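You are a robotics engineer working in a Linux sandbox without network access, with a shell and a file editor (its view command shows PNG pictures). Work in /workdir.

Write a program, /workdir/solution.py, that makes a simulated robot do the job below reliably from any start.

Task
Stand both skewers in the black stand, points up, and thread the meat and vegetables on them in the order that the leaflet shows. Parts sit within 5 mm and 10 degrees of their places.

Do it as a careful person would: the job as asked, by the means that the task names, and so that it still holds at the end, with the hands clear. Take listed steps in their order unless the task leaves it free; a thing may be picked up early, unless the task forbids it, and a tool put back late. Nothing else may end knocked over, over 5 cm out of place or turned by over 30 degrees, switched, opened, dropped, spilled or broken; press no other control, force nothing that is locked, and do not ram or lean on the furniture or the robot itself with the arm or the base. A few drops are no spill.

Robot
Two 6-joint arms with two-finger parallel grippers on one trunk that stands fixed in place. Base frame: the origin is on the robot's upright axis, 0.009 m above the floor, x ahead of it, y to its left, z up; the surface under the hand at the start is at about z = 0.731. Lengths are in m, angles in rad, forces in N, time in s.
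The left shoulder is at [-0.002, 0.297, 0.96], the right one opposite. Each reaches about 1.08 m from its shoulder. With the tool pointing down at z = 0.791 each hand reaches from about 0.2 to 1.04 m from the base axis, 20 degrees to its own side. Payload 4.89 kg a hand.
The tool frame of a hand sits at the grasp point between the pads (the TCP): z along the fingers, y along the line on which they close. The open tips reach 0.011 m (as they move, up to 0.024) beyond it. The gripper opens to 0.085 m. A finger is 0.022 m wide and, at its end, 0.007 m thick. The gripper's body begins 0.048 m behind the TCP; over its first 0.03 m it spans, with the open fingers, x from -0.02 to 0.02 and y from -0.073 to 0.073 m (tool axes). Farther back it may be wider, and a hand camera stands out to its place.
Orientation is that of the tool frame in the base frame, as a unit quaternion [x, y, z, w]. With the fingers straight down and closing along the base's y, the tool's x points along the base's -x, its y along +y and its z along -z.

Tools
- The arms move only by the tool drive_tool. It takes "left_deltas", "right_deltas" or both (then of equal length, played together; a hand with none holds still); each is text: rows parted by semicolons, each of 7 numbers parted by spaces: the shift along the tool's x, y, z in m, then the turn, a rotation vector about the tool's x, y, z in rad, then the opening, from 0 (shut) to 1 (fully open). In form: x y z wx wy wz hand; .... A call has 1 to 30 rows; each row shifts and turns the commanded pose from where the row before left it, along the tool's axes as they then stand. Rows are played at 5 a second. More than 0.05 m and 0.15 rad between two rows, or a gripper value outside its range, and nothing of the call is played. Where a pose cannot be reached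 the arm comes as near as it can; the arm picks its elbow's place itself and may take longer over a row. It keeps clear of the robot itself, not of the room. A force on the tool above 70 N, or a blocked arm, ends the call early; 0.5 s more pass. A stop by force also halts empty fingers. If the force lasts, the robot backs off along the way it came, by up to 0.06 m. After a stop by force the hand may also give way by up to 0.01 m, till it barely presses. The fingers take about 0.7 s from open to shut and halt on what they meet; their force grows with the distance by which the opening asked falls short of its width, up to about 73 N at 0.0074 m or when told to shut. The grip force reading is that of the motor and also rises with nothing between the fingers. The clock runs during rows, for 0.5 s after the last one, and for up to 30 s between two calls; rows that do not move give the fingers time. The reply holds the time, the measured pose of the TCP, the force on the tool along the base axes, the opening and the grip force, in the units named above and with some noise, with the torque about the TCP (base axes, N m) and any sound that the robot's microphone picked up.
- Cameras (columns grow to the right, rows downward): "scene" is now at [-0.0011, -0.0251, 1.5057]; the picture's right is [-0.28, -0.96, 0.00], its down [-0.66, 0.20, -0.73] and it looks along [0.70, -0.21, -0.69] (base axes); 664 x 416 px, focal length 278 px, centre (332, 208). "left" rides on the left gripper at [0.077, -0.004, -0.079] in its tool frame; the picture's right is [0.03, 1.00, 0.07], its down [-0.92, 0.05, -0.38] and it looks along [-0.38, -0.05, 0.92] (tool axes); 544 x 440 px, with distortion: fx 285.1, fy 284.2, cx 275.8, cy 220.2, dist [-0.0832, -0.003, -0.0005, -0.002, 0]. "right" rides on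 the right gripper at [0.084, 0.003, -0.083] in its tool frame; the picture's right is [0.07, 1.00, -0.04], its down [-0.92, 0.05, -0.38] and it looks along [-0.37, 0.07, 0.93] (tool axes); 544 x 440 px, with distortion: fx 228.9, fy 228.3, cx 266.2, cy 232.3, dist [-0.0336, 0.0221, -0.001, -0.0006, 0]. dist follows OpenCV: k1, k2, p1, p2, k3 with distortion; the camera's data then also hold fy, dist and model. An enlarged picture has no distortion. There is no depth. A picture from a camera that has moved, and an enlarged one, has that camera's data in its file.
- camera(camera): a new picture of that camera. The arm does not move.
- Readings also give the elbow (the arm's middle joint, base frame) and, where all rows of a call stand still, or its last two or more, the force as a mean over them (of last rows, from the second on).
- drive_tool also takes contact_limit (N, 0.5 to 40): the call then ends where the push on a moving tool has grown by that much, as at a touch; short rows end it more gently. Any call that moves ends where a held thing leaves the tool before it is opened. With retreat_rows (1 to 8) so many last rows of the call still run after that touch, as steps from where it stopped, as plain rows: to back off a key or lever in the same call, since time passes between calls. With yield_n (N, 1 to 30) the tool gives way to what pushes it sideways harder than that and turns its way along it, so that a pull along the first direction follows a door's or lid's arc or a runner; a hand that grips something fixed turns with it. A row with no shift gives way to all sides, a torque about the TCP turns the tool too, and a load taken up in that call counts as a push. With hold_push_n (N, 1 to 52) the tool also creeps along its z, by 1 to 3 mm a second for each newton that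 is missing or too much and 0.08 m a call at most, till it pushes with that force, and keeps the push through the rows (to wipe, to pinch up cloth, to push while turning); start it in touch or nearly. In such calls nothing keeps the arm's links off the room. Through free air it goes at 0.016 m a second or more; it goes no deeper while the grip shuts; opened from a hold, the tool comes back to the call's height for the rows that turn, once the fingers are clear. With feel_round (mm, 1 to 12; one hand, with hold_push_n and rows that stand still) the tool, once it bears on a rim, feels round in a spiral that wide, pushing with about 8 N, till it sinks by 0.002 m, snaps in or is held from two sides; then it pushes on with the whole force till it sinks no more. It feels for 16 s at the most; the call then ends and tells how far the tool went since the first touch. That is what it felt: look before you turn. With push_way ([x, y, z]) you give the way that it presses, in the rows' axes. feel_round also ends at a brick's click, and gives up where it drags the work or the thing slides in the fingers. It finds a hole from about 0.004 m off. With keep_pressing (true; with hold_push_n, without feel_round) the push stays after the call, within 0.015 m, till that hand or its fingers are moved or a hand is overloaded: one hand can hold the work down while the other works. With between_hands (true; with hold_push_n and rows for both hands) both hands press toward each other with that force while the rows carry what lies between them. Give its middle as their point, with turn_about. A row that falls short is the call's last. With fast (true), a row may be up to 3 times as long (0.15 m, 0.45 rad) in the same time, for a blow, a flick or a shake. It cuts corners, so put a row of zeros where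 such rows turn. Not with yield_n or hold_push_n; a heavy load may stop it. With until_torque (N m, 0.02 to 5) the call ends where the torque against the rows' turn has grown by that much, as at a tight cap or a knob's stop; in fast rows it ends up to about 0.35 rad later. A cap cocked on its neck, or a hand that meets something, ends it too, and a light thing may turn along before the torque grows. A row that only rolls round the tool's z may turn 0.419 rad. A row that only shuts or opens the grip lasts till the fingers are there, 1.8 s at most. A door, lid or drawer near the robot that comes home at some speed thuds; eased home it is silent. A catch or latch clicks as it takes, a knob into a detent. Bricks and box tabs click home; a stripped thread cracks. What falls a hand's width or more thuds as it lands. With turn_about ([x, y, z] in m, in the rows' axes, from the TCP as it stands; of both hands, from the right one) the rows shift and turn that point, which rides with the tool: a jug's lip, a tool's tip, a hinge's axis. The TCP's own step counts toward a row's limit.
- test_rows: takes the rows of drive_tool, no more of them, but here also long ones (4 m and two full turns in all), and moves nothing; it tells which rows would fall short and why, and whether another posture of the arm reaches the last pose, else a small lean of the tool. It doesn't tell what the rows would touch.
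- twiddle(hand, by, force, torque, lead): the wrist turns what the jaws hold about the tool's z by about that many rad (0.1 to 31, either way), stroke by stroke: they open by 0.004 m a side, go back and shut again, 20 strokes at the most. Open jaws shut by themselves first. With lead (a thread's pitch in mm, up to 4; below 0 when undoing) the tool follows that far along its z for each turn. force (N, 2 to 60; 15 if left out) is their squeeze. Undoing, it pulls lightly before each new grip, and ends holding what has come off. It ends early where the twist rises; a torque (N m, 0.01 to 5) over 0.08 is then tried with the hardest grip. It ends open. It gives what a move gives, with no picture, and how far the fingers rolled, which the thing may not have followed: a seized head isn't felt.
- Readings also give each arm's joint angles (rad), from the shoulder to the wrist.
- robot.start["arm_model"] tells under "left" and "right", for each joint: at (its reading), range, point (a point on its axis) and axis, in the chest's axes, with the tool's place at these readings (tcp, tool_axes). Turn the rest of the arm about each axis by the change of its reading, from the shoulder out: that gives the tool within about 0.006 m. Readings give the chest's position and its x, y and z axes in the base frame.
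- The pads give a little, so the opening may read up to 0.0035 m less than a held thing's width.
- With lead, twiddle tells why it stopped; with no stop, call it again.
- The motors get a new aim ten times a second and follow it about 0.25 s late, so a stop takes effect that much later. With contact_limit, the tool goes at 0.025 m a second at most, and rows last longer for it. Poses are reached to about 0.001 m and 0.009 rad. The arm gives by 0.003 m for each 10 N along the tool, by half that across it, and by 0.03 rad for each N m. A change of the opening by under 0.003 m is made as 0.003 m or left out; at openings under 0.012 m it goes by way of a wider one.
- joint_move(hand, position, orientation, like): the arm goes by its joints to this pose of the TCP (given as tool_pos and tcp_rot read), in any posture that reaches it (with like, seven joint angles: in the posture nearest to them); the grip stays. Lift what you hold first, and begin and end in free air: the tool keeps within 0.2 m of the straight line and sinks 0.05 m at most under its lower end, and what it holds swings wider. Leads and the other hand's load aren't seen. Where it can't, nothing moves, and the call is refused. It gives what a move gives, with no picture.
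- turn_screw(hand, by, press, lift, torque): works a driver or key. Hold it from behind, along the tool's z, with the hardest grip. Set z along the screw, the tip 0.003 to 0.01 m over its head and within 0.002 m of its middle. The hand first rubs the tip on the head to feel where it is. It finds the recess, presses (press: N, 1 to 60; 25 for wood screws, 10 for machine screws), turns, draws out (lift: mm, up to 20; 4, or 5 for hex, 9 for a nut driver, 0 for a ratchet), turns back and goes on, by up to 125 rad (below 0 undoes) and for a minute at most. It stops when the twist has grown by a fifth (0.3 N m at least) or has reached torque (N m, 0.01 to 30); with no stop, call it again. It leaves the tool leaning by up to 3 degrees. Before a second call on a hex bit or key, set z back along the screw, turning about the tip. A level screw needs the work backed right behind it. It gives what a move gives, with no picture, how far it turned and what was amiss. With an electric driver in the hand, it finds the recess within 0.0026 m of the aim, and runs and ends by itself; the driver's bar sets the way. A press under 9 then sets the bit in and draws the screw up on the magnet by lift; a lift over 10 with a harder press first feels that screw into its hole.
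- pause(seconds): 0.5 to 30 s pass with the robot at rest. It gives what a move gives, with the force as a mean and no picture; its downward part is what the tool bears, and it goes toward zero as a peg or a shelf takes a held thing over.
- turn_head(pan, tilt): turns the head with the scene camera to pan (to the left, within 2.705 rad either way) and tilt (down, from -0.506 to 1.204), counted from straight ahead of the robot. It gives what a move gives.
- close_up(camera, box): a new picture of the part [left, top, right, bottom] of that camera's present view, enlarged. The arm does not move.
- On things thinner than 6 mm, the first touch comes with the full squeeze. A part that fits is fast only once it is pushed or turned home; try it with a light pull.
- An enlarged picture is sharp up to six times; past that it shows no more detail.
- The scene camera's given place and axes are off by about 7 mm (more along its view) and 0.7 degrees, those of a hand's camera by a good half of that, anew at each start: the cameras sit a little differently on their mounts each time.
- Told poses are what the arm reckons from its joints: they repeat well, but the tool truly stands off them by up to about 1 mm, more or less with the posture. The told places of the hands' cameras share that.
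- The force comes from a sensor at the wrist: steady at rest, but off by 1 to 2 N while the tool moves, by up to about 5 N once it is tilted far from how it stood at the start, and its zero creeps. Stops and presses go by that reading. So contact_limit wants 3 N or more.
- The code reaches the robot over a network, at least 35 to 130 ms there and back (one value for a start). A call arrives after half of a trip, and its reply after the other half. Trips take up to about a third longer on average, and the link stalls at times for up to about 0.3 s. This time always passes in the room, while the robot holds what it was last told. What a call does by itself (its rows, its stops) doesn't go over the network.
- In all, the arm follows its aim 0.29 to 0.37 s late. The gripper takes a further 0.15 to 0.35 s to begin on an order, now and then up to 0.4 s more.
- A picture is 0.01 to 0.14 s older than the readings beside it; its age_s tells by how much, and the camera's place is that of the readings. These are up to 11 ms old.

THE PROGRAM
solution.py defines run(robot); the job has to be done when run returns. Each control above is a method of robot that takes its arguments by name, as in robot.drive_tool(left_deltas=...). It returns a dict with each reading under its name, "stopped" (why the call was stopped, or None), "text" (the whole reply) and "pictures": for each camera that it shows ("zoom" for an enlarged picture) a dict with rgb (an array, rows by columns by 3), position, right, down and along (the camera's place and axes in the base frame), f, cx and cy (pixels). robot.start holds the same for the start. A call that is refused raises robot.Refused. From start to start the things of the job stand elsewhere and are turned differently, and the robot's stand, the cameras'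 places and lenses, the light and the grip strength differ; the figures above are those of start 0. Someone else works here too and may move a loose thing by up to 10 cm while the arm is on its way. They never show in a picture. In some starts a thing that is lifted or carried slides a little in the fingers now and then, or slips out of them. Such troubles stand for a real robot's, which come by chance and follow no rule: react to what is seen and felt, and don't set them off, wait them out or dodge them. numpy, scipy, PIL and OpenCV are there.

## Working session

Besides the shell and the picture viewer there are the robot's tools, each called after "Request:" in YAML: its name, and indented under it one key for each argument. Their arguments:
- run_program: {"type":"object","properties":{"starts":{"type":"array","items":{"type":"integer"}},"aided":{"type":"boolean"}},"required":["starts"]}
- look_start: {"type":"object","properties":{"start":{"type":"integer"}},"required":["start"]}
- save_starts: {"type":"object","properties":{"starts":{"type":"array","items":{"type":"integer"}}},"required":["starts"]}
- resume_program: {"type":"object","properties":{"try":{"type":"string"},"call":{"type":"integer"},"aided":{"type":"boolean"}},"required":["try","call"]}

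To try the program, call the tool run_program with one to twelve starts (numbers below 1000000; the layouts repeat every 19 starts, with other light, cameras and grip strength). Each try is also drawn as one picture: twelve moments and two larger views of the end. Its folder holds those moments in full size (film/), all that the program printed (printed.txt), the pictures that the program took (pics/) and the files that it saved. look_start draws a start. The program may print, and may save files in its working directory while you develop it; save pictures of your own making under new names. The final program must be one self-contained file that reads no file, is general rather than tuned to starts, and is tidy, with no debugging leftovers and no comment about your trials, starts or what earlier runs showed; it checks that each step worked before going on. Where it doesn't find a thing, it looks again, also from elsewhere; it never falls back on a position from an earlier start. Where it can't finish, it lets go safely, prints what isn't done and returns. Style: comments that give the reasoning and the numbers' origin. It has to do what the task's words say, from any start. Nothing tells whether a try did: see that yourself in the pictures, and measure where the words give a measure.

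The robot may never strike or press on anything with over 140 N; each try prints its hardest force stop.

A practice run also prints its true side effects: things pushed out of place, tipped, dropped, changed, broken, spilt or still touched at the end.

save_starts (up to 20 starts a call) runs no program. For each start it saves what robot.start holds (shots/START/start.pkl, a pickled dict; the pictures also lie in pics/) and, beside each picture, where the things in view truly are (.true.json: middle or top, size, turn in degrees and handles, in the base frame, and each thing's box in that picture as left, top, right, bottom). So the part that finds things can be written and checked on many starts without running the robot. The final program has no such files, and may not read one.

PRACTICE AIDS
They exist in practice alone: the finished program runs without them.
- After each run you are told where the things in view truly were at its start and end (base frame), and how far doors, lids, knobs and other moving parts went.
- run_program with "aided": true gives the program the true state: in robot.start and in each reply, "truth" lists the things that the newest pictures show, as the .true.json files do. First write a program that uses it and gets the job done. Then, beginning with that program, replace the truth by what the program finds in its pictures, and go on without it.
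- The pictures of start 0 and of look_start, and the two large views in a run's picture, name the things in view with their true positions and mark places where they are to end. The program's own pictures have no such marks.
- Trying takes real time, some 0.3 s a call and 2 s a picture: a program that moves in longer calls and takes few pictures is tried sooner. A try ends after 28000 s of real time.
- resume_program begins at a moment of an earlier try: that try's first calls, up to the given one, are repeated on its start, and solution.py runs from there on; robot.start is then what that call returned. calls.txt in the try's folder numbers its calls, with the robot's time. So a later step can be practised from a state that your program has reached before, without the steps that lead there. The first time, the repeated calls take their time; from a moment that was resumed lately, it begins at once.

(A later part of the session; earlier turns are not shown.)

Request:
run_program:
  starts: [308,403,612,707,4]
  aided: true

```text
start 308: the program ran to its end; ended at 108 s after 91 calls; force stops 0; side effects: none; picture: runs/056_start308/film.png
truly, at the start (base frame, m): skewer stand middle [0.855, -0.288, 0.754], turned -103.0 degrees; steel skewer middle [0.648, -0.26, 0.763], turned 170.0 degrees; steel skewer middle [0.695, -0.294, 0.763], turned 159.0 degrees; red onion round middle [0.662, -0.607, 0.744], turned -80.0 degrees; lamb cube middle [0.91, -0.082, 0.76], turned -3.0 degrees; green pepper chunk middle [0.888, -0.679, 0.756], turned -94.0 degrees; lamb cube middle [0.825, -0.08, 0.76], turned 134.0 degrees; small tomato middle [0.837, -0.52, 0.762], turned 141.0 degrees; aubergine round middle [0.92, -0.576, 0.759], turned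 -17.0 degrees; kofte ball middle [0.78, -0.019, 0.758], turned 29.0 degrees; aubergine round middle [0.732, -0.526, 0.749], turned -8.0 degrees; kofte ball middle [0.961, 0.026, 0.748], turned 89.0 degrees; small tomato middle [0.622, -0.541, 0.752], turned -8.0 degrees; meat board middle [0.814, -0.035, 0.741], turned -77.0 degrees; skewer rest middle [0.679, -0.258, 0.751], turned -116.0 degrees
truly, at the end (base frame, m): skewer stand middle [0.855, -0.288, 0.754], turned -103.0 degrees; steel skewer middle [0.648, -0.26, 0.763], turned 170.0 degrees; steel skewer middle [0.695, -0.294, 0.763], turned 159.0 degrees; red onion round middle [0.662, -0.607, 0.744], turned -80.0 degrees; lamb cube middle [0.91, -0.081, 0.76], turned -3.0 degrees; lamb cube middle [0.825, -0.08, 0.76], turned 134.0 degrees; small tomato middle [0.837, -0.52, 0.762], turned 141.0 degrees; aubergine round middle [0.92, -0.576, 0.759], turned -17.0 degrees; kofte ball middle [0.794, -0.017, 0.758], turned 65.0 degrees; aubergine round middle [0.732, -0.526, 0.749], turned -8.0 degrees; kofte ball middle [0.961, 0.026, 0.748], turned 89.0 degrees; small tomato middle [0.622, -0.541, 0.752], turned -8.0 degrees; meat board middle [0.815, -0.034, 0.741], turned -77.0 degrees; skewer rest middle [0.679, -0.258, 0.751], turned -116.0 degrees; kebab leaflet middle [1.194, -0.116, 0.869], turned -90.0 degrees
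[ 0.8 -0.   0.8]
EVENT high 11 touches 7 40.49999999999999 [(0.0409, 0.4), (0.0409, 0.2), (0.0409, 0.1), (0.0403, 21.1)] [('kofte ball', [14.0, 2.0, 0.0], 36.0)]

start 403: the program ran to its end; ended at 83 s after 60 calls; force stops 0; side effects: none; picture: runs/056_start403/film.png
truly, at the start (base frame, m): skewer stand middle [0.855, -0.288, 0.754], turned -103.0 degrees; steel skewer middle [0.648, -0.26, 0.763], turned 166.0 degrees; steel skewer middle [0.695, -0.294, 0.763], turned 159.0 degrees; red onion round middle [0.662, -0.607, 0.744], turned -80.0 degrees; lamb cube middle [0.91, -0.082, 0.76], turned -3.0 degrees; green pepper chunk middle [0.888, -0.679, 0.756], turned -94.0 degrees; lamb cube middle [0.825, -0.08, 0.76], turned 134.0 degrees; small tomato middle [0.837, -0.52, 0.762], turned 141.0 degrees; aubergine round middle [0.92, -0.576, 0.759], turned -17.0 degrees; kofte ball middle [0.78, -0.019, 0.758], turned 29.0 degrees; aubergine round middle [0.732, -0.526, 0.749], turned -8.0 degrees; kofte ball middle [0.961, 0.026, 0.748], turned 89.0 degrees; small tomato middle [0.622, -0.541, 0.752], turned -8.0 degrees; meat board middle [0.814, -0.035, 0.741], turned -77.0 degrees
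truly, at the end (base frame, m): skewer stand middle [0.855, -0.288, 0.754], turned -103.0 degrees; steel skewer middle [0.648, -0.26, 0.763], turned 166.0 degrees; steel skewer middle [0.695, -0.294, 0.763], turned 159.0 degrees; red onion round middle [0.662, -0.607, 0.744], turned -80.0 degrees; lamb cube middle [0.907, -0.087, 0.76], turned -1.0 degrees; lamb cube middle [0.821, -0.087, 0.76], turned 135.0 degrees; small tomato middle [0.837, -0.52, 0.762], turned 141.0 degrees; aubergine round middle [0.92, -0.576, 0.759], turned -17.0 degrees; kofte ball middle [0.791, -0.017, 0.758], turned 60.0 degrees; aubergine round middle [0.732, -0.526, 0.749], turned -8.0 degrees; kofte ball middle [0.961, 0.026, 0.748], turned 89.0 degrees; small tomato middle [0.622, -0.541, 0.752], turned -8.0 degrees; meat board middle [0.808, -0.047, 0.741], turned -76.0 degrees; skewer rest middle [0.679, -0.258, 0.751], turned -116.0 degrees; kebab leaflet middle [1.194, -0.116, 0.869], turned -90.0 degrees
[ 0.8 -0.   0.8]
EVENT high 7 touches 3 40.37999999999999 [(0.0408, 0.6), (0.0408, 0.3), (0.0408, 0.2), (0.0403, 0.6)] [('lamb cube', [-4.0, -7.0, 0.0], 1.0), ('kofte ball', [11.0, 2.0, 0.0], 31.0)]

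start 612: the program ran to its end; ended at 94 s after 74 calls; force stops 0; side effects: none; picture: runs/056_start612/film.png
truly, at the start (base frame, m): skewer stand middle [0.855, -0.288, 0.754], turned -103.0 degrees; steel skewer middle [0.648, -0.26, 0.763], turned 170.0 degrees; steel skewer middle [0.695, -0.294, 0.763], turned 159.0 degrees; red onion round middle [0.662, -0.607, 0.744], turned -80.0 degrees; lamb cube middle [0.91, -0.082, 0.76], turned -3.0 degrees; green pepper chunk middle [0.888, -0.679, 0.756], turned -94.0 degrees; lamb cube middle [0.825, -0.08, 0.76], turned 134.0 degrees; small tomato middle [0.837, -0.52, 0.762], turned 141.0 degrees; aubergine round middle [0.92, -0.576, 0.759], turned -17.0 degrees; kofte ball middle [0.78, -0.019, 0.758], turned 29.0 degrees; aubergine round middle [0.732, -0.526, 0.749], turned -8.0 degrees; kofte ball middle [0.961, 0.026, 0.748], turned 89.0 degrees; small tomato middle [0.622, -0.541, 0.752], turned -8.0 degrees; meat board middle [0.814, -0.035, 0.741], turned -77.0 degrees; skewer rest middle [0.679, -0.258, 0.751], turned -116.0 degrees; vegetable board middle [0.839, -0.596, 0.741], turned -102.0 degrees
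truly, at the end (base frame, m): skewer stand middle [0.855, -0.288, 0.754], turned -103.0 degrees; steel skewer middle [0.647, -0.261, 0.763], turned 169.0 degrees; steel skewer middle [0.695, -0.294, 0.763], turned 158.0 degrees; red onion round middle [0.662, -0.607, 0.744], turned -80.0 degrees; lamb cube middle [0.927, -0.094, 0.753], turned 143.0 degrees; lamb cube middle [0.816, -0.102, 0.76], turned 137.0 degrees; small tomato middle [0.837, -0.52, 0.762], turned 141.0 degrees; aubergine round middle [0.92, -0.576, 0.759], turned -17.0 degrees; kofte ball middle [0.895, -0.039, 0.754], turned 0.0 degrees; aubergine round middle [0.732, -0.526, 0.749], turned -8.0 degrees; kofte ball middle [0.961, 0.026, 0.748], turned 89.0 degrees; small tomato middle [0.622, -0.541, 0.752], turned -8.0 degrees; meat board middle [0.798, -0.072, 0.741], turned -71.0 degrees; skewer rest middle [0.679, -0.259, 0.751], turned -117.0 degrees; kebab leaflet middle [1.194, -0.116, 0.869], turned -90.0 degrees
[ 0.8 -0.   0.8]
EVENT high 9 touches 4 40.49999999999999 [(0.0408, 0.1), (0.0408, 0.2), (0.0408, 0.6), (0.0408, 0.1)] [('lamb cube', [17.0, -12.0, -7.0], 146.0), ('lamb cube', [-9.0, -22.0, 0.0], 3.0), ('kofte ball', [115.0, -20.0, -4.0], -29.0)]

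start 707: the program crashed; ended at 647 s after 556 calls; force stops 0; side effects: none; picture: runs/056_start707/film.png
truly, at the start (base frame, m): skewer stand middle [0.855, -0.288, 0.754], turned -103.0 degrees; steel skewer middle [0.648, -0.26, 0.763], turned 170.0 degrees; steel skewer middle [0.695, -0.294, 0.763], turned 159.0 degrees; red onion round middle [0.662, -0.607, 0.744], turned -80.0 degrees; lamb cube middle [0.91, -0.082, 0.76], turned -3.0 degrees; green pepper chunk middle [0.888, -0.679, 0.756], turned -94.0 degrees; lamb cube middle [0.825, -0.08, 0.76], turned 134.0 degrees; small tomato middle [0.837, -0.52, 0.762], turned 141.0 degrees; aubergine round middle [0.92, -0.576, 0.759], turned -17.0 degrees; kofte ball middle [0.78, -0.019, 0.758], turned 29.0 degrees; aubergine round middle [0.732, -0.526, 0.749], turned -8.0 degrees; kofte ball middle [0.961, 0.026, 0.748], turned 89.0 degrees; small tomato middle [0.622, -0.541, 0.752], turned -8.0 degrees; meat board middle [0.814, -0.035, 0.741], turned -77.0 degrees; skewer rest middle [0.679, -0.258, 0.751], turned -116.0 degrees
truly, at the end (base frame, m): skewer stand middle [0.855, -0.288, 0.754], turned -103.0 degrees; steel skewer middle [0.648, -0.26, 0.763], turned 170.0 degrees; steel skewer middle [0.695, -0.294, 0.763], turned 159.0 degrees; red onion round middle [0.662, -0.607, 0.744], turned -80.0 degrees; lamb cube middle [0.91, -0.081, 0.76], turned -3.0 degrees; lamb cube middle [0.825, -0.08, 0.76], turned 134.0 degrees; kofte ball middle [0.781, -0.018, 0.758], turned 22.0 degrees; kofte ball middle [0.961, 0.026, 0.748], turned 89.0 degrees; small tomato middle [0.622, -0.541, 0.752], turned -8.0 degrees; meat board middle [0.814, -0.035, 0.741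], turned -77.0 degrees; skewer rest middle [0.679, -0.258, 0.751], turned -116.0 degrees; kebab leaflet middle [1.194, -0.116, 0.869], turned -90.0 degrees
[ 0.8 -0.   0.8]
high none 40.26 [0.781, -0.018, 0.758] 28.0
high1.5 none 40.14 [0.781, -0.018, 0.758] 26.0
back none 39.78 [0.781, -0.018, 0.758] 22.0
Traceback (most recent call last):
  File "solution.py", line 1758, in run
    arm.opening = .054; arm.move(pose + .04 * UP); arm.lower(pose, 3 * MM)
                        ~~~~~~~~^^^^^^^^^^^^^^^^^
  File "solution.py", line 407, in move
    raise Setback(stopped)
<run_path>.Setback: a place is out of the right arm's reach

start 4: the program ran to its end; ended at 108 s after 88 calls; force stops 0; side effects: none; picture: runs/056_start4/film.png
truly, at the start (base frame, m): skewer stand middle [0.855, -0.288, 0.754], turned -103.0 degrees; steel skewer middle [0.648, -0.26, 0.763], turned 170.0 degrees; steel skewer middle [0.695, -0.294, 0.763], turned 159.0 degrees; red onion round middle [0.662, -0.607, 0.744], turned -80.0 degrees; lamb cube middle [0.91, -0.082, 0.76], turned -3.0 degrees; green pepper chunk middle [0.888, -0.679, 0.756], turned -94.0 degrees; lamb cube middle [0.825, -0.08, 0.76], turned 134.0 degrees; small tomato middle [0.837, -0.52, 0.762], turned 141.0 degrees; aubergine round middle [0.92, -0.576, 0.759], turned -17.0 degrees; kofte ball middle [0.78, -0.019, 0.758], turned 29.0 degrees; aubergine round middle [0.732, -0.526, 0.749], turned -8.0 degrees; kofte ball middle [0.961, 0.026, 0.748], turned 89.0 degrees; small tomato middle [0.622, -0.541, 0.752], turned -8.0 degrees; meat board middle [0.814, -0.035, 0.741], turned -77.0 degrees; skewer rest middle [0.679, -0.258, 0.751], turned -116.0 degrees
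truly, at the end (base frame, m): skewer stand middle [0.855, -0.288, 0.754], turned -103.0 degrees; steel skewer middle [0.648, -0.26, 0.763], turned 170.0 degrees; steel skewer middle [0.695, -0.294, 0.763], turned 159.0 degrees; red onion round middle [0.662, -0.607, 0.744], turned -80.0 degrees; lamb cube middle [0.907, -0.086, 0.76], turned 0.0 degrees; green pepper chunk middle [0.888, -0.679, 0.756], turned -94.0 degrees; lamb cube middle [0.822, -0.086, 0.76], turned 135.0 degrees; small tomato middle [0.837, -0.52, 0.762], turned 141.0 degrees; aubergine round middle [0.92, -0.576, 0.759], turned -17.0 degrees; kofte ball middle [0.79, -0.017, 0.758], turned 56.0 degrees; aubergine round middle [0.732, -0.526, 0.749], turned -8.0 degrees; kofte ball middle [0.961, 0.026, 0.748], turned 89.0 degrees; small tomato middle [0.622, -0.541, 0.752], turned -8.0 degrees; meat board middle [0.809, -0.044, 0.741], turned -75.0 degrees; skewer rest middle [0.679, -0.258, 0.751], turned -116.0 degrees; kebab leaflet middle [1.194, -0.116, 0.869], turned -90.0 degrees
[ 0.8 -0.   0.8]
EVENT high 11 touches 7 40.49999999999999 [(0.0412, 0.5), (0.0412, 0.1), (0.0412, 0.7), (0.0412, 0.7)] [('lamb cube', [-3.0, -6.0, 0.0], 1.0), ('kofte ball', [10.0, 2.0, 0.0], 27.0)]
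```

View /workdir/runs/055_start4/film.png

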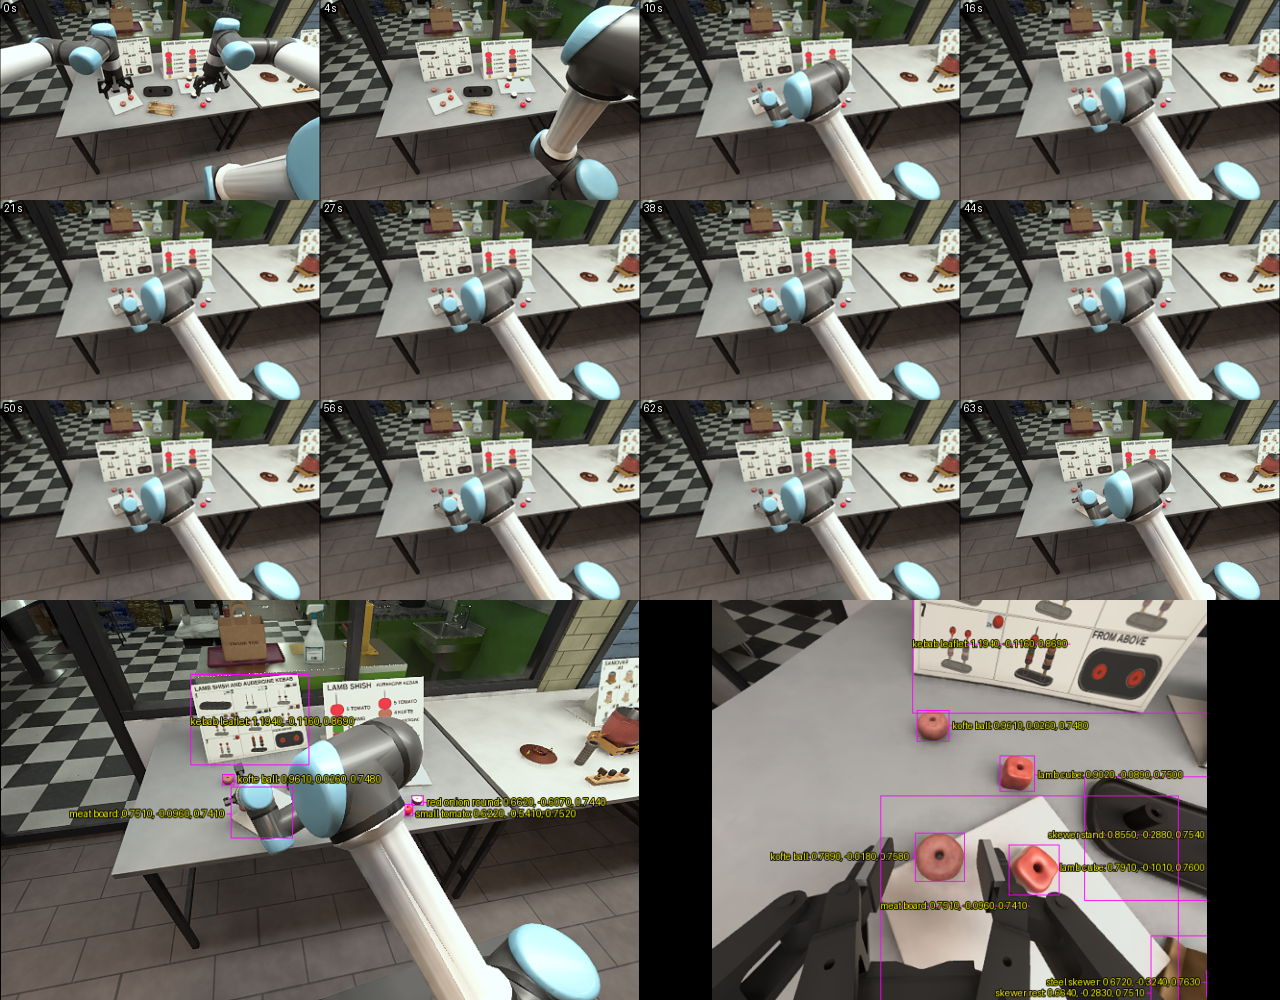

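```bash
cd /workdir/dev
python build.py dev; cat build.py | head -50; cmp ../solution.py final_12a.py
```

```text
import glob,sys
src='\n\n'.join(open(f).read() for f in sorted(glob.glob('/workdir/dev/parts/*.py')))
open('/workdir/dev/main.py','w').write(src+'\n\ndef log(*a,**k): pass\ndef keep(*a,**k): pass\n')
if 'final' in sys.argv: open('/workdir/solution.py','w').write(''.join(l for l in src.splitlines(True) if '#dbg' not in l))
if 'dev' in sys.argv: open('/workdir/solution.py','w').write(src+'\n\n'+open('/workdir/dev/wrap.py').read())
if 'faults' in sys.argv:
    pd,pm,seed=sys.argv[sys.argv.index('faults')+1:][:3]
    open('/workdir/solution.py','w').write(src+'\n\n'+open('/workdir/dev/wrap.py').read()+open('/workdir/dev/faults.py').read().replace('PD, PM',pd+', '+pm).replace('SEED',seed))
../solution.py final_12a.py differ: byte 15397, line 356
```

Request:
run_program:
  starts: [800,801,802,803,804,805,806,807,808,809,810,811]

```text
start 800: the program ran to its end; ended at 2176 s after 1590 calls; force stops 0; side effects: none; picture: runs/057_start800/film.png
truly, at the start (base frame, m): 
truly, at the end (base frame, m): skewer stand middle [0.844, -0.16, 0.75], turned -78.0 degrees; steel skewer middle [0.833, -0.106, 0.854], turned 73.0 degrees; steel skewer middle [0.855, -0.214, 0.854], turned 66.0 degrees; red onion round middle [0.833, -0.106, 0.811], turned 177.0 degrees; lamb cube middle [0.834, -0.106, 0.833], turned 102.0 degrees; green pepper chunk middle [0.833, -0.106, 0.856], turned -172.0 degrees; lamb cube middle [0.834, -0.106, 0.88], turned 103.0 degrees; small tomato middle [0.855, -0.213, 0.919], turned -109.0 degrees; aubergine round middle [0.854, -0.213, 0.866], turned 120.0 degrees; kofte ball middle [0.855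, -0.213, 0.891], turned -22.0 degrees; aubergine round middle [0.856, -0.213, 0.816], turned 115.0 degrees; kofte ball middle [0.854, -0.215, 0.841], turned 4.0 degrees; small tomato middle [0.833, -0.106, 0.91], turned -15.0 degrees
2175.0 ! end; real 1.93e+03 cpu 45.1

start 801: the program ran to its end; ended at 1715 s after 1279 calls; force stops 0; side effects: none; picture: runs/057_start801/film.png
truly, at the start (base frame, m): skewer stand middle [0.846, -0.235, 0.752], turned -91.0 degrees; steel skewer middle [0.615, -0.226, 0.761], turned 176.0 degrees; steel skewer middle [0.68, -0.218, 0.761], turned -171.0 degrees; red onion round middle [0.754, -0.715, 0.742], turned -170.0 degrees; lamb cube middle [0.708, 0.039, 0.758], turned 9.0 degrees; green pepper chunk middle [0.597, -0.38, 0.744], turned -124.0 degrees; lamb cube middle [0.796, -0.488, 0.758], turned -58.0 degrees; small tomato middle [0.674, -0.488, 0.75], turned -59.0 degrees; aubergine round middle [0.899, -0.535, 0.757], turned 100.0 degrees; kofte ball middle [0.904, -0.051, 0.746], turned -50.0 degrees; aubergine round middle [0.82, -0.402, 0.757], turned 178.0 degrees; kofte ball middle [0.985, 0.135, 0.746], turned 6.0 degrees; small tomato middle [0.695, -0.015, 0.76], turned 25.0 degrees; meat board middle [0.729, 0.033, 0.739], turned -79.0 degrees; skewer rest middle [0.648, -0.195, 0.749], turned -86.0 degrees
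truly, at the end (base frame, m): skewer stand middle [0.846, -0.235, 0.752], turned -91.0 degrees; steel skewer middle [0.845, -0.29, 0.856], turned 61.0 degrees; steel skewer middle [0.847, -0.18, 0.856], turned 68.0 degrees; red onion round middle [0.847, -0.18, 0.813], turned -131.0 degrees; lamb cube middle [0.847, -0.181, 0.835], turned 2.0 degrees; green pepper chunk middle [0.848, -0.18, 0.859], turned -92.0 degrees; lamb cube middle [0.846, -0.18, 0.883], turned -5.0 degrees; small tomato middle [0.844, -0.29, 0.921], turned -35.0 degrees; aubergine round middle [0.845, -0.291, 0.868], turned 124.0 degrees; kofte ball middle [0.846, -0.29, 0.843], turned -66.0 degrees; aubergine round middle [0.844, -0.291, 0.818], turned -169.0 degrees; kofte ball middle [0.845, -0.291, 0.893], turned -25.0 degrees; small tomato middle [0.848, -0.181, 0.913], turned 14.0 degrees
1714.7 ! end; real 1.54e+03 cpu 46.9

start 802: the program ran to its end; ended at 2151 s after 1492 calls; force stops 0; side effects: none; picture: runs/057_start802/film.png
truly, at the start (base frame, m): skewer stand middle [0.855, -0.288, 0.754], turned -103.0 degrees; steel skewer middle [0.648, -0.26, 0.763], turned 170.0 degrees; steel skewer middle [0.695, -0.294, 0.763], turned 159.0 degrees; red onion round middle [0.662, -0.607, 0.744], turned -80.0 degrees; lamb cube middle [0.91, -0.082, 0.76], turned -3.0 degrees; green pepper chunk middle [0.888, -0.679, 0.756], turned -94.0 degrees; lamb cube middle [0.825, -0.08, 0.76], turned 134.0 degrees; small tomato middle [0.837, -0.52, 0.762], turned 141.0 degrees; aubergine round middle [0.92, -0.576, 0.759], turned -17.0 degrees; kofte ball middle [0.78, -0.019, 0.758], turned 29.0 degrees; aubergine round middle [0.732, -0.526, 0.749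], turned -8.0 degrees; kofte ball middle [0.961, 0.026, 0.748], turned 89.0 degrees; small tomato middle [0.622, -0.541, 0.752], turned -8.0 degrees; meat board middle [0.814, -0.035, 0.741], turned -77.0 degrees; skewer rest middle [0.679, -0.258, 0.751], turned -116.0 degrees
truly, at the end (base frame, m): skewer stand middle [0.855, -0.287, 0.754], turned -104.0 degrees; steel skewer middle [0.868, -0.234, 0.858], turned 65.0 degrees; steel skewer middle [0.842, -0.341, 0.858], turned 58.0 degrees; red onion round middle [0.867, -0.234, 0.815], turned -50.0 degrees; lamb cube middle [0.869, -0.233, 0.885], turned -11.0 degrees; green pepper chunk middle [0.868, -0.234, 0.861], turned -12.0 degrees; lamb cube middle [0.868, -0.233, 0.837], turned 168.0 degrees; small tomato middle [0.843, -0.34, 0.923], turned 158.0 degrees; aubergine round middle [0.841, -0.341, 0.87], turned 20.0 degrees; kofte ball middle [0.841, -0.342, 0.895], turned 9.0 degrees; aubergine round middle [0.841, -0.341, 0.82], turned 7.0 degrees; kofte ball middle [0.841, -0.342, 0.845], turned 65.0 degrees; small tomato middle [0.868, -0.233, 0.915], turned 13.0 degrees
1170.2 ! SETBACK thread_next (1) the kofte did not come up with the fingers 
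1234.7 ! SETBACK thread_next (1) the kofte did not come up with the fingers 
1378.6 ! SETBACK thread_next (1) the kofte did not come up with the fingers 
1524.8 ! SETBACK thread_next (1) the kofte did not come up with the fingers 
1667.9 ! SETBACK thread_next (1) the kofte did not come up with the fingers 
2150.8 ! end; real 2.01e+03 cpu 93.1

start 803: the program ran to its end; ended at 1853 s after 1378 calls; force stops 0; side effects: none; picture: runs/057_start803/film.png
truly, at the start (base frame, m): skewer stand middle [0.894, -0.078, 0.75], turned -85.0 degrees; steel skewer middle [0.655, -0.106, 0.759], turned 174.0 degrees; steel skewer middle [0.713, -0.118, 0.759], turned 174.0 degrees; red onion round middle [0.753, -0.331, 0.75], turned 161.0 degrees; lamb cube middle [0.92, 0.082, 0.75], turned -19.0 degrees; green pepper chunk middle [0.916, -0.232, 0.742], turned 17.0 degrees; lamb cube middle [0.833, 0.235, 0.756], turned 179.0 degrees; small tomato middle [0.862, -0.574, 0.748], turned 75.0 degrees; aubergine round middle [0.998, -0.392, 0.745], turned 154.0 degrees; kofte ball middle [0.676, 0.062, 0.744], turned 158.0 degrees; aubergine round middle [0.712, -0.42, 0.745], turned -101.0 degrees; kofte ball middle [0.93, 0.297, 0.744], turned -80.0 degrees; small tomato middle [0.881, -0.456, 0.758], turned -32.0 degrees; meat board middle [0.82, 0.173, 0.737], turned -95.0 degrees; vegetable board middle [0.838, -0.385, 0.737], turned -74.0 degrees; skewer rest middle [0.689, -0.088, 0.747], turned -101.0 degrees
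truly, at the end (base frame, m): skewer stand middle [0.894, -0.078, 0.75], turned -85.0 degrees; steel skewer middle [0.899, -0.133, 0.854], turned 71.0 degrees; steel skewer middle [0.89, -0.023, 0.854], turned 74.0 degrees; red onion round middle [0.891, -0.023, 0.81], turned -179.0 degrees; lamb cube middle [0.889, -0.023, 0.88], turned 0.0 degrees; green pepper chunk middle [0.89, -0.022, 0.856], turned 5.0 degrees; lamb cube middle [0.89, -0.022, 0.832], turned -176.0 degrees; small tomato middle [0.89, -0.023, 0.91], turned 115.0 degrees; aubergine round middle [0.899, -0.132, 0.865], turned 179.0 degrees; kofte ball middle [0.9, -0.132, 0.89], turned 142.0 degrees; aubergine round middle [0.899, -0.132, 0.815], turned -76.0 degrees; kofte ball middle [0.898, -0.133, 0.84], turned -101.0 degrees; small tomato middle [0.899, -0.132, 0.918], turned -8.0 degrees
1127.7 ! SETBACK thread_next (0) no lamb is where one seemed to be 
1852.6 ! end; real 1.65e+03 cpu 49.8

start 804: the program ran to its end; ended at 1876 s after 1264 calls; force stops 0; side effects: none; picture: runs/057_start804/film.png
truly, at the start (base frame, m): skewer stand middle [0.887, -0.126, 0.749], turned 70.0 degrees; steel skewer middle [0.652, -0.164, 0.758], turned 173.0 degrees; steel skewer middle [0.723, -0.178, 0.758], turned 172.0 degrees; red onion round middle [0.781, 0.172, 0.749], turned -88.0 degrees; lamb cube middle [0.979, 0.101, 0.745], turned -101.0 degrees; green pepper chunk middle [0.882, -0.501, 0.751], turned 100.0 degrees; lamb cube middle [0.819, 0.269, 0.745], turned -121.0 degrees; small tomato middle [0.9, -0.648, 0.747], turned -126.0 degrees; aubergine round middle [0.692, -0.64, 0.744], turned 128.0 degrees; kofte ball middle [0.766, -0.403, 0.753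], turned -108.0 degrees; aubergine round middle [0.635, -0.334, 0.744], turned 83.0 degrees; kofte ball middle [0.71, 0.022, 0.743], turned -178.0 degrees; small tomato middle [0.959, -0.353, 0.747], turned 165.0 degrees; vegetable board middle [0.813, -0.453, 0.736], turned -97.0 degrees; skewer rest middle [0.687, -0.147, 0.746], turned -103.0 degrees; meat board middle [0.856, 0.126, 0.736], turned -87.0 degrees
truly, at the end (base frame, m): skewer stand middle [0.887, -0.126, 0.749], turned 70.0 degrees; steel skewer middle [0.905, -0.074, 0.853], turned 76.0 degrees; steel skewer middle [0.868, -0.178, 0.853], turned 68.0 degrees; red onion round middle [0.904, -0.074, 0.81], turned -123.0 degrees; lamb cube middle [0.906, -0.075, 0.831], turned -114.0 degrees; green pepper chunk middle [0.905, -0.074, 0.855], turned 162.0 degrees; lamb cube middle [0.905, -0.075, 0.879], turned 161.0 degrees; small tomato middle [0.905, -0.075, 0.909], turned -111.0 degrees; aubergine round middle [0.867, -0.179, 0.815], turned 153.0 degrees; kofte ball middle [0.867, -0.179, 0.84], turned -103.0 degrees; aubergine round middle [0.867, -0.178, 0.865], turned 78.0 degrees; kofte ball middle [0.869, -0.178, 0.89], turned 158.0 degrees; small tomato middle [0.869, -0.178, 0.918], turned 161.0 degrees
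1874.7 ! end; real 1.63e+03 cpu 46.1

start 805: the program ran to its end; ended at 1873 s after 1422 calls; force stops 0; side effects: none; picture: runs/057_start805/film.png
truly, at the start (base frame, m): skewer stand middle [0.935, -0.131, 0.752], turned -98.0 degrees; steel skewer middle [0.68, -0.128, 0.761], turned -160.0 degrees; steel skewer middle [0.738, -0.137, 0.761], turned -180.0 degrees; red onion round middle [0.736, -0.519, 0.742], turned -67.0 degrees; lamb cube middle [0.933, -0.506, 0.758], turned 81.0 degrees; green pepper chunk middle [0.81, -0.223, 0.744], turned 171.0 degrees; lamb cube middle [0.9, 0.233, 0.758], turned -85.0 degrees; small tomato middle [0.733, -0.369, 0.75], turned -119.0 degrees; aubergine round middle [0.919, -0.608, 0.747], turned -46.0 degrees; kofte ball middle [0.769, 0.028, 0.746], turned -150.0 degrees; aubergine round middle [0.85, -0.404, 0.757], turned 18.0 degrees; kofte ball middle [0.72, 0.107, 0.746], turned 42.0 degrees; small tomato middle [0.823, 0.146, 0.76], turned -29.0 degrees; skewer rest middle [0.704, -0.11, 0.749], turned -88.0 degrees; meat board middle [0.903, 0.155, 0.739], turned -87.0 degrees
truly, at the end (base frame, m): skewer stand middle [0.935, -0.131, 0.752], turned -98.0 degrees; steel skewer middle [0.927, -0.186, 0.856], turned 69.0 degrees; steel skewer middle [0.943, -0.077, 0.856], turned 65.0 degrees; red onion round middle [0.942, -0.077, 0.813], turned -41.0 degrees; lamb cube middle [0.942, -0.076, 0.882], turned 173.0 degrees; green pepper chunk middle [0.943, -0.077, 0.858], turned 168.0 degrees; lamb cube middle [0.944, -0.077, 0.835], turned -101.0 degrees; small tomato middle [0.944, -0.076, 0.912], turned -103.0 degrees; aubergine round middle [0.927, -0.186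, 0.868], turned -19.0 degrees; kofte ball middle [0.927, -0.185, 0.843], turned -153.0 degrees; aubergine round middle [0.927, -0.185, 0.818], turned 34.0 degrees; kofte ball middle [0.927, -0.185, 0.893], turned 19.0 degrees; small tomato middle [0.927, -0.185, 0.921], turned -52.0 degrees
1872.1 ! end; real 1.73e+03 cpu 46.8

start 806: the program ran to its end; ended at 2018 s after 1448 calls; force stops 0; side effects: none; picture: runs/057_start806/film.png
truly, at the start (base frame, m): skewer stand middle [0.857, -0.078, 0.753], turned -88.0 degrees; steel skewer middle [0.689, -0.081, 0.762], turned -2.0 degrees; steel skewer middle [0.752, -0.091, 0.762], turned -173.0 degrees; red onion round middle [0.972, -0.409, 0.743], turned 29.0 degrees; lamb cube middle [0.718, 0.202, 0.749], turned 71.0 degrees; green pepper chunk middle [0.949, -0.206, 0.745], turned -110.0 degrees; lamb cube middle [0.665, 0.1, 0.749], turned -39.0 degrees; small tomato middle [0.656, -0.284, 0.751], turned 116.0 degrees; aubergine round middle [0.86, -0.56, 0.758], turned -149.0 degrees; kofte ball middle [0.888, 0.26, 0.757], turned -100.0 degrees; aubergine round middle [0.832, -0.369, 0.758], turned 94.0 degrees; kofte ball middle [0.831, 0.333, 0.747], turned -19.0 degrees; small tomato middle [0.762, -0.321, 0.761], turned 19.0 degrees; skewer rest middle [0.713, -0.059, 0.75], turned -94.0 degrees
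truly, at the end (base frame, m): skewer stand middle [0.857, -0.078, 0.753], turned -88.0 degrees; steel skewer middle [0.855, -0.023, 0.857], turned 78.0 degrees; steel skewer middle [0.859, -0.133, 0.857], turned 67.0 degrees; red onion round middle [0.854, -0.023, 0.814], turned 65.0 degrees; lamb cube middle [0.856, -0.023, 0.884], turned 95.0 degrees; green pepper chunk middle [0.854, -0.023, 0.86], turned -88.0 degrees; lamb cube middle [0.854, -0.023, 0.836], turned -87.0 degrees; small tomato middle [0.856, -0.023, 0.914], turned 132.0 degrees; aubergine round middle [0.86, -0.133, 0.869], turned -117.0 degrees; kofte ball middle [0.858, -0.133, 0.844], turned -114.0 degrees; aubergine round middle [0.858, -0.132, 0.819], turned 146.0 degrees; kofte ball middle [0.86, -0.133, 0.894], turned -32.0 degrees; small tomato middle [0.86, -0.133, 0.922], turned 31.0 degrees
2017.2 ! end; real 1.87e+03 cpu 47.9

start 807: the program ran to its end; ended at 1781 s after 1280 calls; force stops 0; side effects: none; picture: runs/057_start807/film.png
truly, at the start (base frame, m): 
truly, at the end (base frame, m): skewer stand middle [0.837, -0.251, 0.751], turned -86.0 degrees; steel skewer middle [0.833, -0.196, 0.855], turned 67.0 degrees; steel skewer middle [0.841, -0.306, 0.855], turned 60.0 degrees; red onion round middle [0.833, -0.196, 0.812], turned 142.0 degrees; lamb cube middle [0.833, -0.195, 0.834], turned -174.0 degrees; green pepper chunk middle [0.832, -0.195, 0.858], turned 97.0 degrees; lamb cube middle [0.834, -0.196, 0.881], turned -86.0 degrees; small tomato middle [0.833, -0.197, 0.911], turned 69.0 degrees; aubergine round middle [0.84, -0.305, 0.817], turned 42.0 degrees; kofte ball middle [0.84, -0.305, 0.842], turned 55.0 degrees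; aubergine round middle [0.842, -0.306, 0.867], turned -119.0 degrees; kofte ball middle [0.843, -0.307, 0.892], turned 156.0 degrees; small tomato middle [0.842, -0.307, 0.92], turned 165.0 degrees
1779.9 ! end; real 1.67e+03 cpu 46.4

start 808: the program ran to its end; ended at 2038 s after 1561 calls; force stops 0; side effects: none; picture: runs/057_start808/film.png
truly, at the start (base frame, m): skewer stand middle [0.884, -0.179, 0.754], turned 84.0 degrees; steel skewer middle [0.709, -0.188, 0.763], turned -175.0 degrees; steel skewer middle [0.762, -0.196, 0.763], turned 171.0 degrees; red onion round middle [0.976, -0.553, 0.744], turned -117.0 degrees; lamb cube middle [0.687, -0.009, 0.75], turned 3.0 degrees; green pepper chunk middle [0.891, -0.36, 0.756], turned -155.0 degrees; lamb cube middle [0.729, 0.133, 0.75], turned 73.0 degrees; small tomato middle [0.701, -0.367, 0.752], turned 171.0 degrees; aubergine round middle [0.832, -0.476, 0.759], turned -135.0 degrees; kofte ball middle [0.881, 0.026, 0.758], turned 13.0 degrees; aubergine round middle [0.74, -0.565, 0.759], turned 138.0 degrees; kofte ball middle [0.808, 0.273, 0.748], turned 16.0 degrees; small tomato middle [0.775, -0.421, 0.762], turned 166.0 degrees; skewer rest middle [0.739, -0.163, 0.751], turned -90.0 degrees; vegetable board middle [0.832, -0.473, 0.741], turned -96.0 degrees; meat board middle [0.883, 0.083, 0.741], turned -108.0 degrees
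truly, at the end (base frame, m): skewer stand middle [0.884, -0.179, 0.754], turned 84.0 degrees; steel skewer middle [0.878, -0.233, 0.858], turned 65.0 degrees; steel skewer middle [0.891, -0.124, 0.858], turned 73.0 degrees; red onion round middle [0.892, -0.124, 0.815], turned -88.0 degrees; lamb cube middle [0.89, -0.124, 0.837], turned -5.0 degrees; green pepper chunk middle [0.89, -0.124, 0.861], turned 174.0 degrees; lamb cube middle [0.89, -0.125, 0.885], turned 86.0 degrees; small tomato middle [0.891, -0.123, 0.915], turned -169.0 degrees; aubergine round middle [0.878, -0.234, 0.82], turned -116.0 degrees; kofte ball middle [0.879, -0.233, 0.895], turned 2.0 degrees; aubergine round middle [0.879, -0.233, 0.87], turned 162.0 degrees; kofte ball middle [0.879, -0.233, 0.845], turned -20.0 degrees; small tomato middle [0.879, -0.234, 0.923], turned -176.0 degrees
2037.5 ! end; real 1.86e+03 cpu 45

start 809: the program ran to its end; ended at 1977 s after 1425 calls; force stops 0; side effects: none; picture: runs/057_start809/film.png
truly, at the start (base frame, m): skewer stand middle [0.872, -0.002, 0.762], turned -75.0 degrees; steel skewer middle [0.66, -0.064, 0.771], turned -160.0 degrees; steel skewer middle [0.718, -0.049, 0.771], turned -160.0 degrees; red onion round middle [0.693, -0.223, 0.752], turned 72.0 degrees; lamb cube middle [0.946, 0.333, 0.758], turned 93.0 degrees; green pepper chunk middle [0.737, -0.269, 0.76], turned 76.0 degrees; lamb cube middle [0.674, 0.126, 0.758], turned -137.0 degrees; small tomato middle [0.984, -0.215, 0.76], turned 22.0 degrees; aubergine round middle [0.859, -0.362, 0.767], turned 17.0 degrees; kofte ball middle [0.707, 0.308, 0.761], turned 75.0 degrees; aubergine round middle [0.704, -0.502, 0.757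], turned 53.0 degrees; kofte ball middle [0.775, 0.367, 0.761], turned -47.0 degrees; small tomato middle [0.679, -0.301, 0.76], turned 39.0 degrees; skewer rest middle [0.683, -0.033, 0.759], turned -75.0 degrees; meat board middle [0.84, 0.272, 0.749], turned -64.0 degrees
truly, at the end (base frame, m): skewer stand middle [0.872, -0.002, 0.762], turned -75.0 degrees; steel skewer middle [0.857, 0.051, 0.866], turned 78.0 degrees; steel skewer middle [0.886, -0.055, 0.866], turned 76.0 degrees; red onion round middle [0.857, 0.051, 0.823], turned 113.0 degrees; lamb cube middle [0.858, 0.051, 0.844], turned 130.0 degrees; green pepper chunk middle [0.857, 0.051, 0.868], turned -72.0 degrees; lamb cube middle [0.858, 0.051, 0.892], turned -165.0 degrees; small tomato middle [0.886, -0.054, 0.93], turned 42.0 degrees; aubergine round middle [0.886, -0.054, 0.828], turned 46.0 degrees; kofte ball middle [0.886, -0.056, 0.852], turned -144.0 degrees; aubergine round middle [0.887, -0.054, 0.877], turned 93.0 degrees; kofte ball middle [0.887, -0.054, 0.902], turned -113.0 degrees; small tomato middle [0.857, 0.051, 0.922], turned 79.0 degrees
1976.1 ! end; real 1.76e+03 cpu 47.1

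start 810: the program ran to its end; ended at 2240 s after 1641 calls; force stops 0; side effects: none; picture: runs/057_start810/film.png
truly, at the start (base frame, m): skewer stand middle [0.896, -0.088, 0.761], turned -102.0 degrees; steel skewer middle [0.669, -0.127, 0.77], turned -168.0 degrees; steel skewer middle [0.739, -0.122, 0.77], turned 10.0 degrees; red onion round middle [0.732, -0.396, 0.751], turned -57.0 degrees; lamb cube middle [0.862, 0.342, 0.757], turned -163.0 degrees; lamb cube middle [0.79, -0.005, 0.757], turned 99.0 degrees; small tomato middle [0.694, -0.305, 0.759], turned 154.0 degrees; aubergine round middle [0.975, -0.278, 0.756], turned -70.0 degrees; kofte ball middle [0.962, 0.127, 0.755], turned 127.0 degrees; aubergine round middle [0.899, -0.347, 0.766], turned -62.0 degrees; kofte ball middle [0.738, 0.255, 0.755], turned 120.0 degrees; small tomato middle [0.852, -0.268, 0.769], turned -45.0 degrees; meat board middle [0.844, 0.185, 0.748], turned -98.0 degrees; skewer rest middle [0.696, -0.099, 0.758], turned -83.0 degrees; vegetable board middle [0.872, -0.393, 0.748], turned -80.0 degrees
truly, at the end (base frame, m): skewer stand middle [0.896, -0.088, 0.761], turned -102.0 degrees; steel skewer middle [0.908, -0.034, 0.865], turned 72.0 degrees; steel skewer middle [0.885, -0.142, 0.865], turned 71.0 degrees; red onion round middle [0.907, -0.035, 0.821], turned -44.0 degrees; lamb cube middle [0.907, -0.034, 0.891], turned 173.0 degrees; green pepper chunk middle [0.908, -0.033, 0.867], turned 79.0 degrees; lamb cube middle [0.909, -0.034, 0.843], turned 78.0 degrees; small tomato middle [0.909, -0.034, 0.921], turned 157.0 degrees; aubergine round middle [0.886, -0.142, 0.876], turned -72.0 degrees; kofte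 ball middle [0.885, -0.142, 0.901], turned 111.0 degrees; aubergine round middle [0.884, -0.143, 0.826], turned -59.0 degrees; kofte ball middle [0.884, -0.143, 0.851], turned 93.0 degrees; small tomato middle [0.886, -0.142, 0.929], turned -42.0 degrees
2238.8 ! end; real 1.97e+03 cpu 45.6

start 811: the program ran to its end; ended at 1647 s after 1190 calls; force stops 0; side effects: none; picture: runs/057_start811/film.png
truly, at the start (base frame, m): skewer stand middle [0.878, -0.087, 0.754], turned -101.0 degrees; steel skewer middle [0.693, -0.093, 0.763], turned -169.0 degrees; steel skewer middle [0.752, -0.088, 0.763], turned -169.0 degrees; red onion round middle [0.694, -0.386, 0.744], turned 98.0 degrees; lamb cube middle [0.821, 0.078, 0.76], turned 74.0 degrees; green pepper chunk middle [0.838, -0.311, 0.756], turned 103.0 degrees; lamb cube middle [0.94, 0.351, 0.75], turned 170.0 degrees; small tomato middle [0.975, -0.281, 0.752], turned 83.0 degrees; aubergine round middle [0.905, -0.306, 0.759], turned -100.0 degrees; kofte ball middle [0.704, 0.136, 0.758], turned 168.0 degrees; aubergine round middle [0.873, -0.576, 0.749], turned 162.0 degrees; kofte ball middle [0.773, 0.372, 0.748], turned -130.0 degrees; small tomato middle [0.688, -0.279, 0.752], turned 161.0 degrees; meat board middle [0.787, 0.178, 0.741], turned -107.0 degrees; skewer rest middle [0.72, -0.066, 0.751], turned -85.0 degrees; vegetable board middle [0.88, -0.376, 0.741], turned -75.0 degrees
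truly, at the end (base frame, m): skewer stand middle [0.878, -0.087, 0.754], turned -101.0 degrees; steel skewer middle [0.889, -0.034, 0.858], turned 73.0 degrees; steel skewer middle [0.867, -0.141, 0.858], turned 71.0 degrees; red onion round middle [0.889, -0.033, 0.815], turned 111.0 degrees; lamb cube middle [0.889, -0.034, 0.884], turned 81.0 degrees; green pepper chunk middle [0.89, -0.034, 0.861], turned 167.0 degrees; lamb cube middle [0.889, -0.033, 0.837], turned 167.0 degrees; small tomato middle [0.867, -0.141, 0.923], turned 92.0 degrees; aubergine round middle [0.868, -0.141, 0.82], turned -96.0 degrees; kofte ball middle [0.867, -0.142, 0.895], turned 141.0 degrees; aubergine round middle [0.868, -0.141, 0.87], turned -175.0 degrees; kofte ball middle [0.868, -0.142, 0.845], turned -167.0 degrees; small tomato middle [0.889, -0.033, 0.914], turned 165.0 degrees
1646.2 ! end; real 1.46e+03 cpu 46.3
```

```bash
cd /workdir; cp dev/final_12a.py solution.py; grep -v "  feel" runs/057_start802/printed.txt | awk '$1>1050 && $1<1830' | cut -c1-220
```

```text
1170.2 ! SETBACK thread_next (1) the kofte did not come up with the fingers 
1234.7 ! SETBACK thread_next (1) the kofte did not come up with the fingers 
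1378.6 ! SETBACK thread_next (1) the kofte did not come up with the fingers 
1524.8 ! SETBACK thread_next (1) the kofte did not come up with the fingers 
1667.9 ! SETBACK thread_next (1) the kofte did not come up with the fingers 
```

```bash
cd /workdir; grep -v "  feel" runs/057_start809/printed.txt | grep -v "  pinch" | awk '$1>380 && $1<900' | cut -c1-220; cat dev/parts/78_held.py; cat dev/wrap.py
```

```text
# ---------------------------------------------------------------- things in the hand

HELD = 0.3  # a held piece's outline fits better than this, empty fingers give half of it


class HeldSkewer:
    """A skewer between the pads; hold is the visit that took it, grip its pose in the tool's frame."""

    def __init__(self, hold, pose):
        self.hold, self.arm, self.grip = hold, hold.arm, hold.arm.pose.inverse() @ pose

    def in_hand(self):
        return abs(self.arm.width - 2 * SHAFT[2]) < 2 * MM


class HeldPiece:
    """A piece between the pads. Slides are measured against a first picture, so that errors of seeing cancel."""

    def __init__(self, hold, kind, pose):
        self.hold, self.arm, self.kind = hold, hold.arm, kind
        self.grip = self.first_grip = upright_grip(self.arm.pose, pose)
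        self.grip.p[1] = 0  # the pads have pushed it into the middle
        self.last_seen = None
        self.first_sight = self.sight()
        if not self.first_sight or apart(self.grip.inverse()(self.first_sight[0]), UP) > 4 * MM:
            raise Setback(f"the {kind.name} is not well between the fingers")
        # The pads turn a square piece by a few degrees. The picture errs by as much, so half of what it shows counts.
        self.grip.m = self.grip.m @ rot(UP * bearing(self.last_seen.m[:, 0] @ self.grip.m) / 2)

    def sight(self):
        """Its middle and the way of its bore as they look, in the tool's frame; None if it is not there."""
        kind, tool = self.kind, self.arm.pose
        held = tool @ self.grip
        view = self.arm.camera.look(held.p, 0.04)
        sights, line = [facing_sight(view, kind, held)], view.pose.p - held.p
        guesses = [held + slide * MM * unit(np.cross(tool.m[:, 1], line)) for slide in (0, -4, 4, -8, 8)]
        pose, fit = best_fit(kind.shape, guesses, sights, (1, 1, 1, 0, 0, kind.square), 4 * MM, held.axis)
        if self.last_seen:  # a sheen blurs its size, so it keeps its distance unless another fits clearly better
            as_far, its_fit = fit_outline(kind.shape, tool @ self.last_seen, sights, SLIDE, 4 * MM, line)
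            if its_fit > max(fit - 0.15, HELD):
                pose, fit = as_far, its_fit
        keep('sight', view=view, tool=tool, grip=self.grip, kind=kind.name, pose=pose, fit=fit)  #dbg
        log('  sight', fit, held.inverse()(pose.p) / MM)  #dbg
        seen = tool.inverse() @ pose
        if fit < HELD or np.linalg.norm(seen.p - self.first_grip.p) > 20 * MM:
            return None
        self.last_seen = seen
        return seen.p, find_bore(view, kind, pose)[0] @ tool.m

    def in_hand(self):
        return self.arm.feel()[0] > self.arm.TOUCH or bool(self.sight())

    def has_slid(self):
        """Measure the grip anew; tells whether it has changed by more than the measuring errs."""
        sight, old = self.sight(), self.grip
        if not sight:
            raise Setback(f"the {self.kind.name} has slipped from the fingers")
        # Flat pads let it slide only in their plane, and tip only about the line on which they close.
        shift = (sight[0] - self.first_sight[0]) * [1, 0, 1]
        line = unit((self.arm.camera.mount.p - sight[0]) * [1, 0, 1])
        if abs(shift @ line) < 6 * MM:  # its distance is judged from its size, and no better than this
            shift -= (shift @ line) * line
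        tip = np.arcsin(np.cross(self.first_sight[1], sight[1])[1])
        self.grip = Pose(self.first_grip.p + shift, rot(LEFT * tip * (abs(tip) > 12 * DEG)) @ self.first_grip.m)
        log('in hand', old.inverse()(self.grip.p) / MM, tip / DEG, self.arm.squeeze, truth=(self.kind.name, self.arm.pose(self.grip.p)))  #dbg
        return np.linalg.norm(self.grip.p - old.p) > 4.5 * MM or angle_between(self.grip.axis, old.axis) > 12 * DEG
# ======== dev wrapper
import pickle, time, traceback
np.set_printoptions(precision=3, suppress=True, linewidth=200)
_S = dict(t=0, truth=[], kept=[], seen=[], out=None, tools={})
def _fmt(v):
    if isinstance(v, (float, np.floating)): return '%.3g' % v
    if isinstance(v, np.ndarray): return str(v.round(1 if np.abs(v).max() > 1.5 else 3))
    if isinstance(v, (list, tuple)): return '(' + ' '.join(map(_fmt, v)) + ')'
    return str(v)
def log(*a, truth=None):
    s = ''
    if truth:
        c = [t for t in _S['truth'] if truth[0] in t['name']]
        if c:
            t = min(c, key=lambda t: np.linalg.norm(truth[1] - t['centre'])); s = '| err %s tilt %s' % (((truth[1] - t['centre']) / MM).round(1), t.get('tilt'))
    line = ' '.join(['%6.1f' % _S['t'], *map(_fmt, a), s])
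    if _S['out'] is None: _S['out'] = open('log.txt', 'w')
    print(line, file=_S['out'], flush=True)
    if str(a[0]).startswith('!'): print(line[:110])
def _plain(v):
    if isinstance(v, View): return dict(_='view', rgb=cv2.imencode('.png', v.rgb)[1], p=v.pose.p, m=v.pose.m, f=v.f, c=v.centre, cam=v.camera.name, cast=v.camera.cast, truth=getattr(v, 'truth', None))
    if isinstance(v, Pose): return dict(_='pose', p=v.p.copy(), m=v.m.copy())
    if isinstance(v, Piece): return dict(_='piece', kind=v.kind.name, pose=_plain(v.pose), score=v.score)
    if isinstance(v, Table): return dict(_='table', z=v.z, plates=[_plain(v.plates.get(p)) for p in (STAND, REST, LARGE_BOARD, SMALL_BOARD)], feet=v.leaflet_feet, skewers=_plain(getattr(v, 'skewers', [])), pieces=_plain(v.pieces), stacks={k: len(s) for k, s in v.stacks.items()})
    if isinstance(v, (list, tuple)): return [_plain(x) for x in v]
    return v
def keep(tag, **k): _S['kept'].append(dict(tag=tag, t=_S['t'], **{n: _plain(v) for n, v in k.items()}))
_init = View.__init__
def _init2(self, *a): _init(self, *a); self.truth = _S['truth']
View.__init__ = _init2
_run = run
def _fault(robot, name, k): pass
def run(robot):
    trace = []
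    class Spy:
        start = robot.start; Refused = robot.Refused
        def __getattr__(s, name):
            def call(**k):
                _fault(robot, name, k)
                r = getattr(robot, name)(**k)
                _S['t'] = r.get('time_s', _S['t'])
                if name in ('close_up', 'camera'): _S['truth'] = r.get('truth') or []
                trace.append(dict(call=name, t=_S['t'], args=k, **{n: v for n, v in r.items() if n not in ('pictures', 'text')}))
                extra = [l[:130] for l in r['text'].split('\n') if l and not l.startswith(('left', 'right', 'chest', 'head', 'time')) and 'changed by as much' not in l]
                if extra and name != 'close_up': log('   >', name, *extra)
                return r
            return call
    t0 = time.time()
    try: _run(Spy())
    except Exception: print(traceback.format_exc()[-700:])
    log('! end; real', time.time() - t0, 'cpu', time.process_time())
    pickle.dump(_S['kept'], open('kept.pkl', 'wb'))
    pickle.dump(trace, open('trace.pkl', 'wb'))
```

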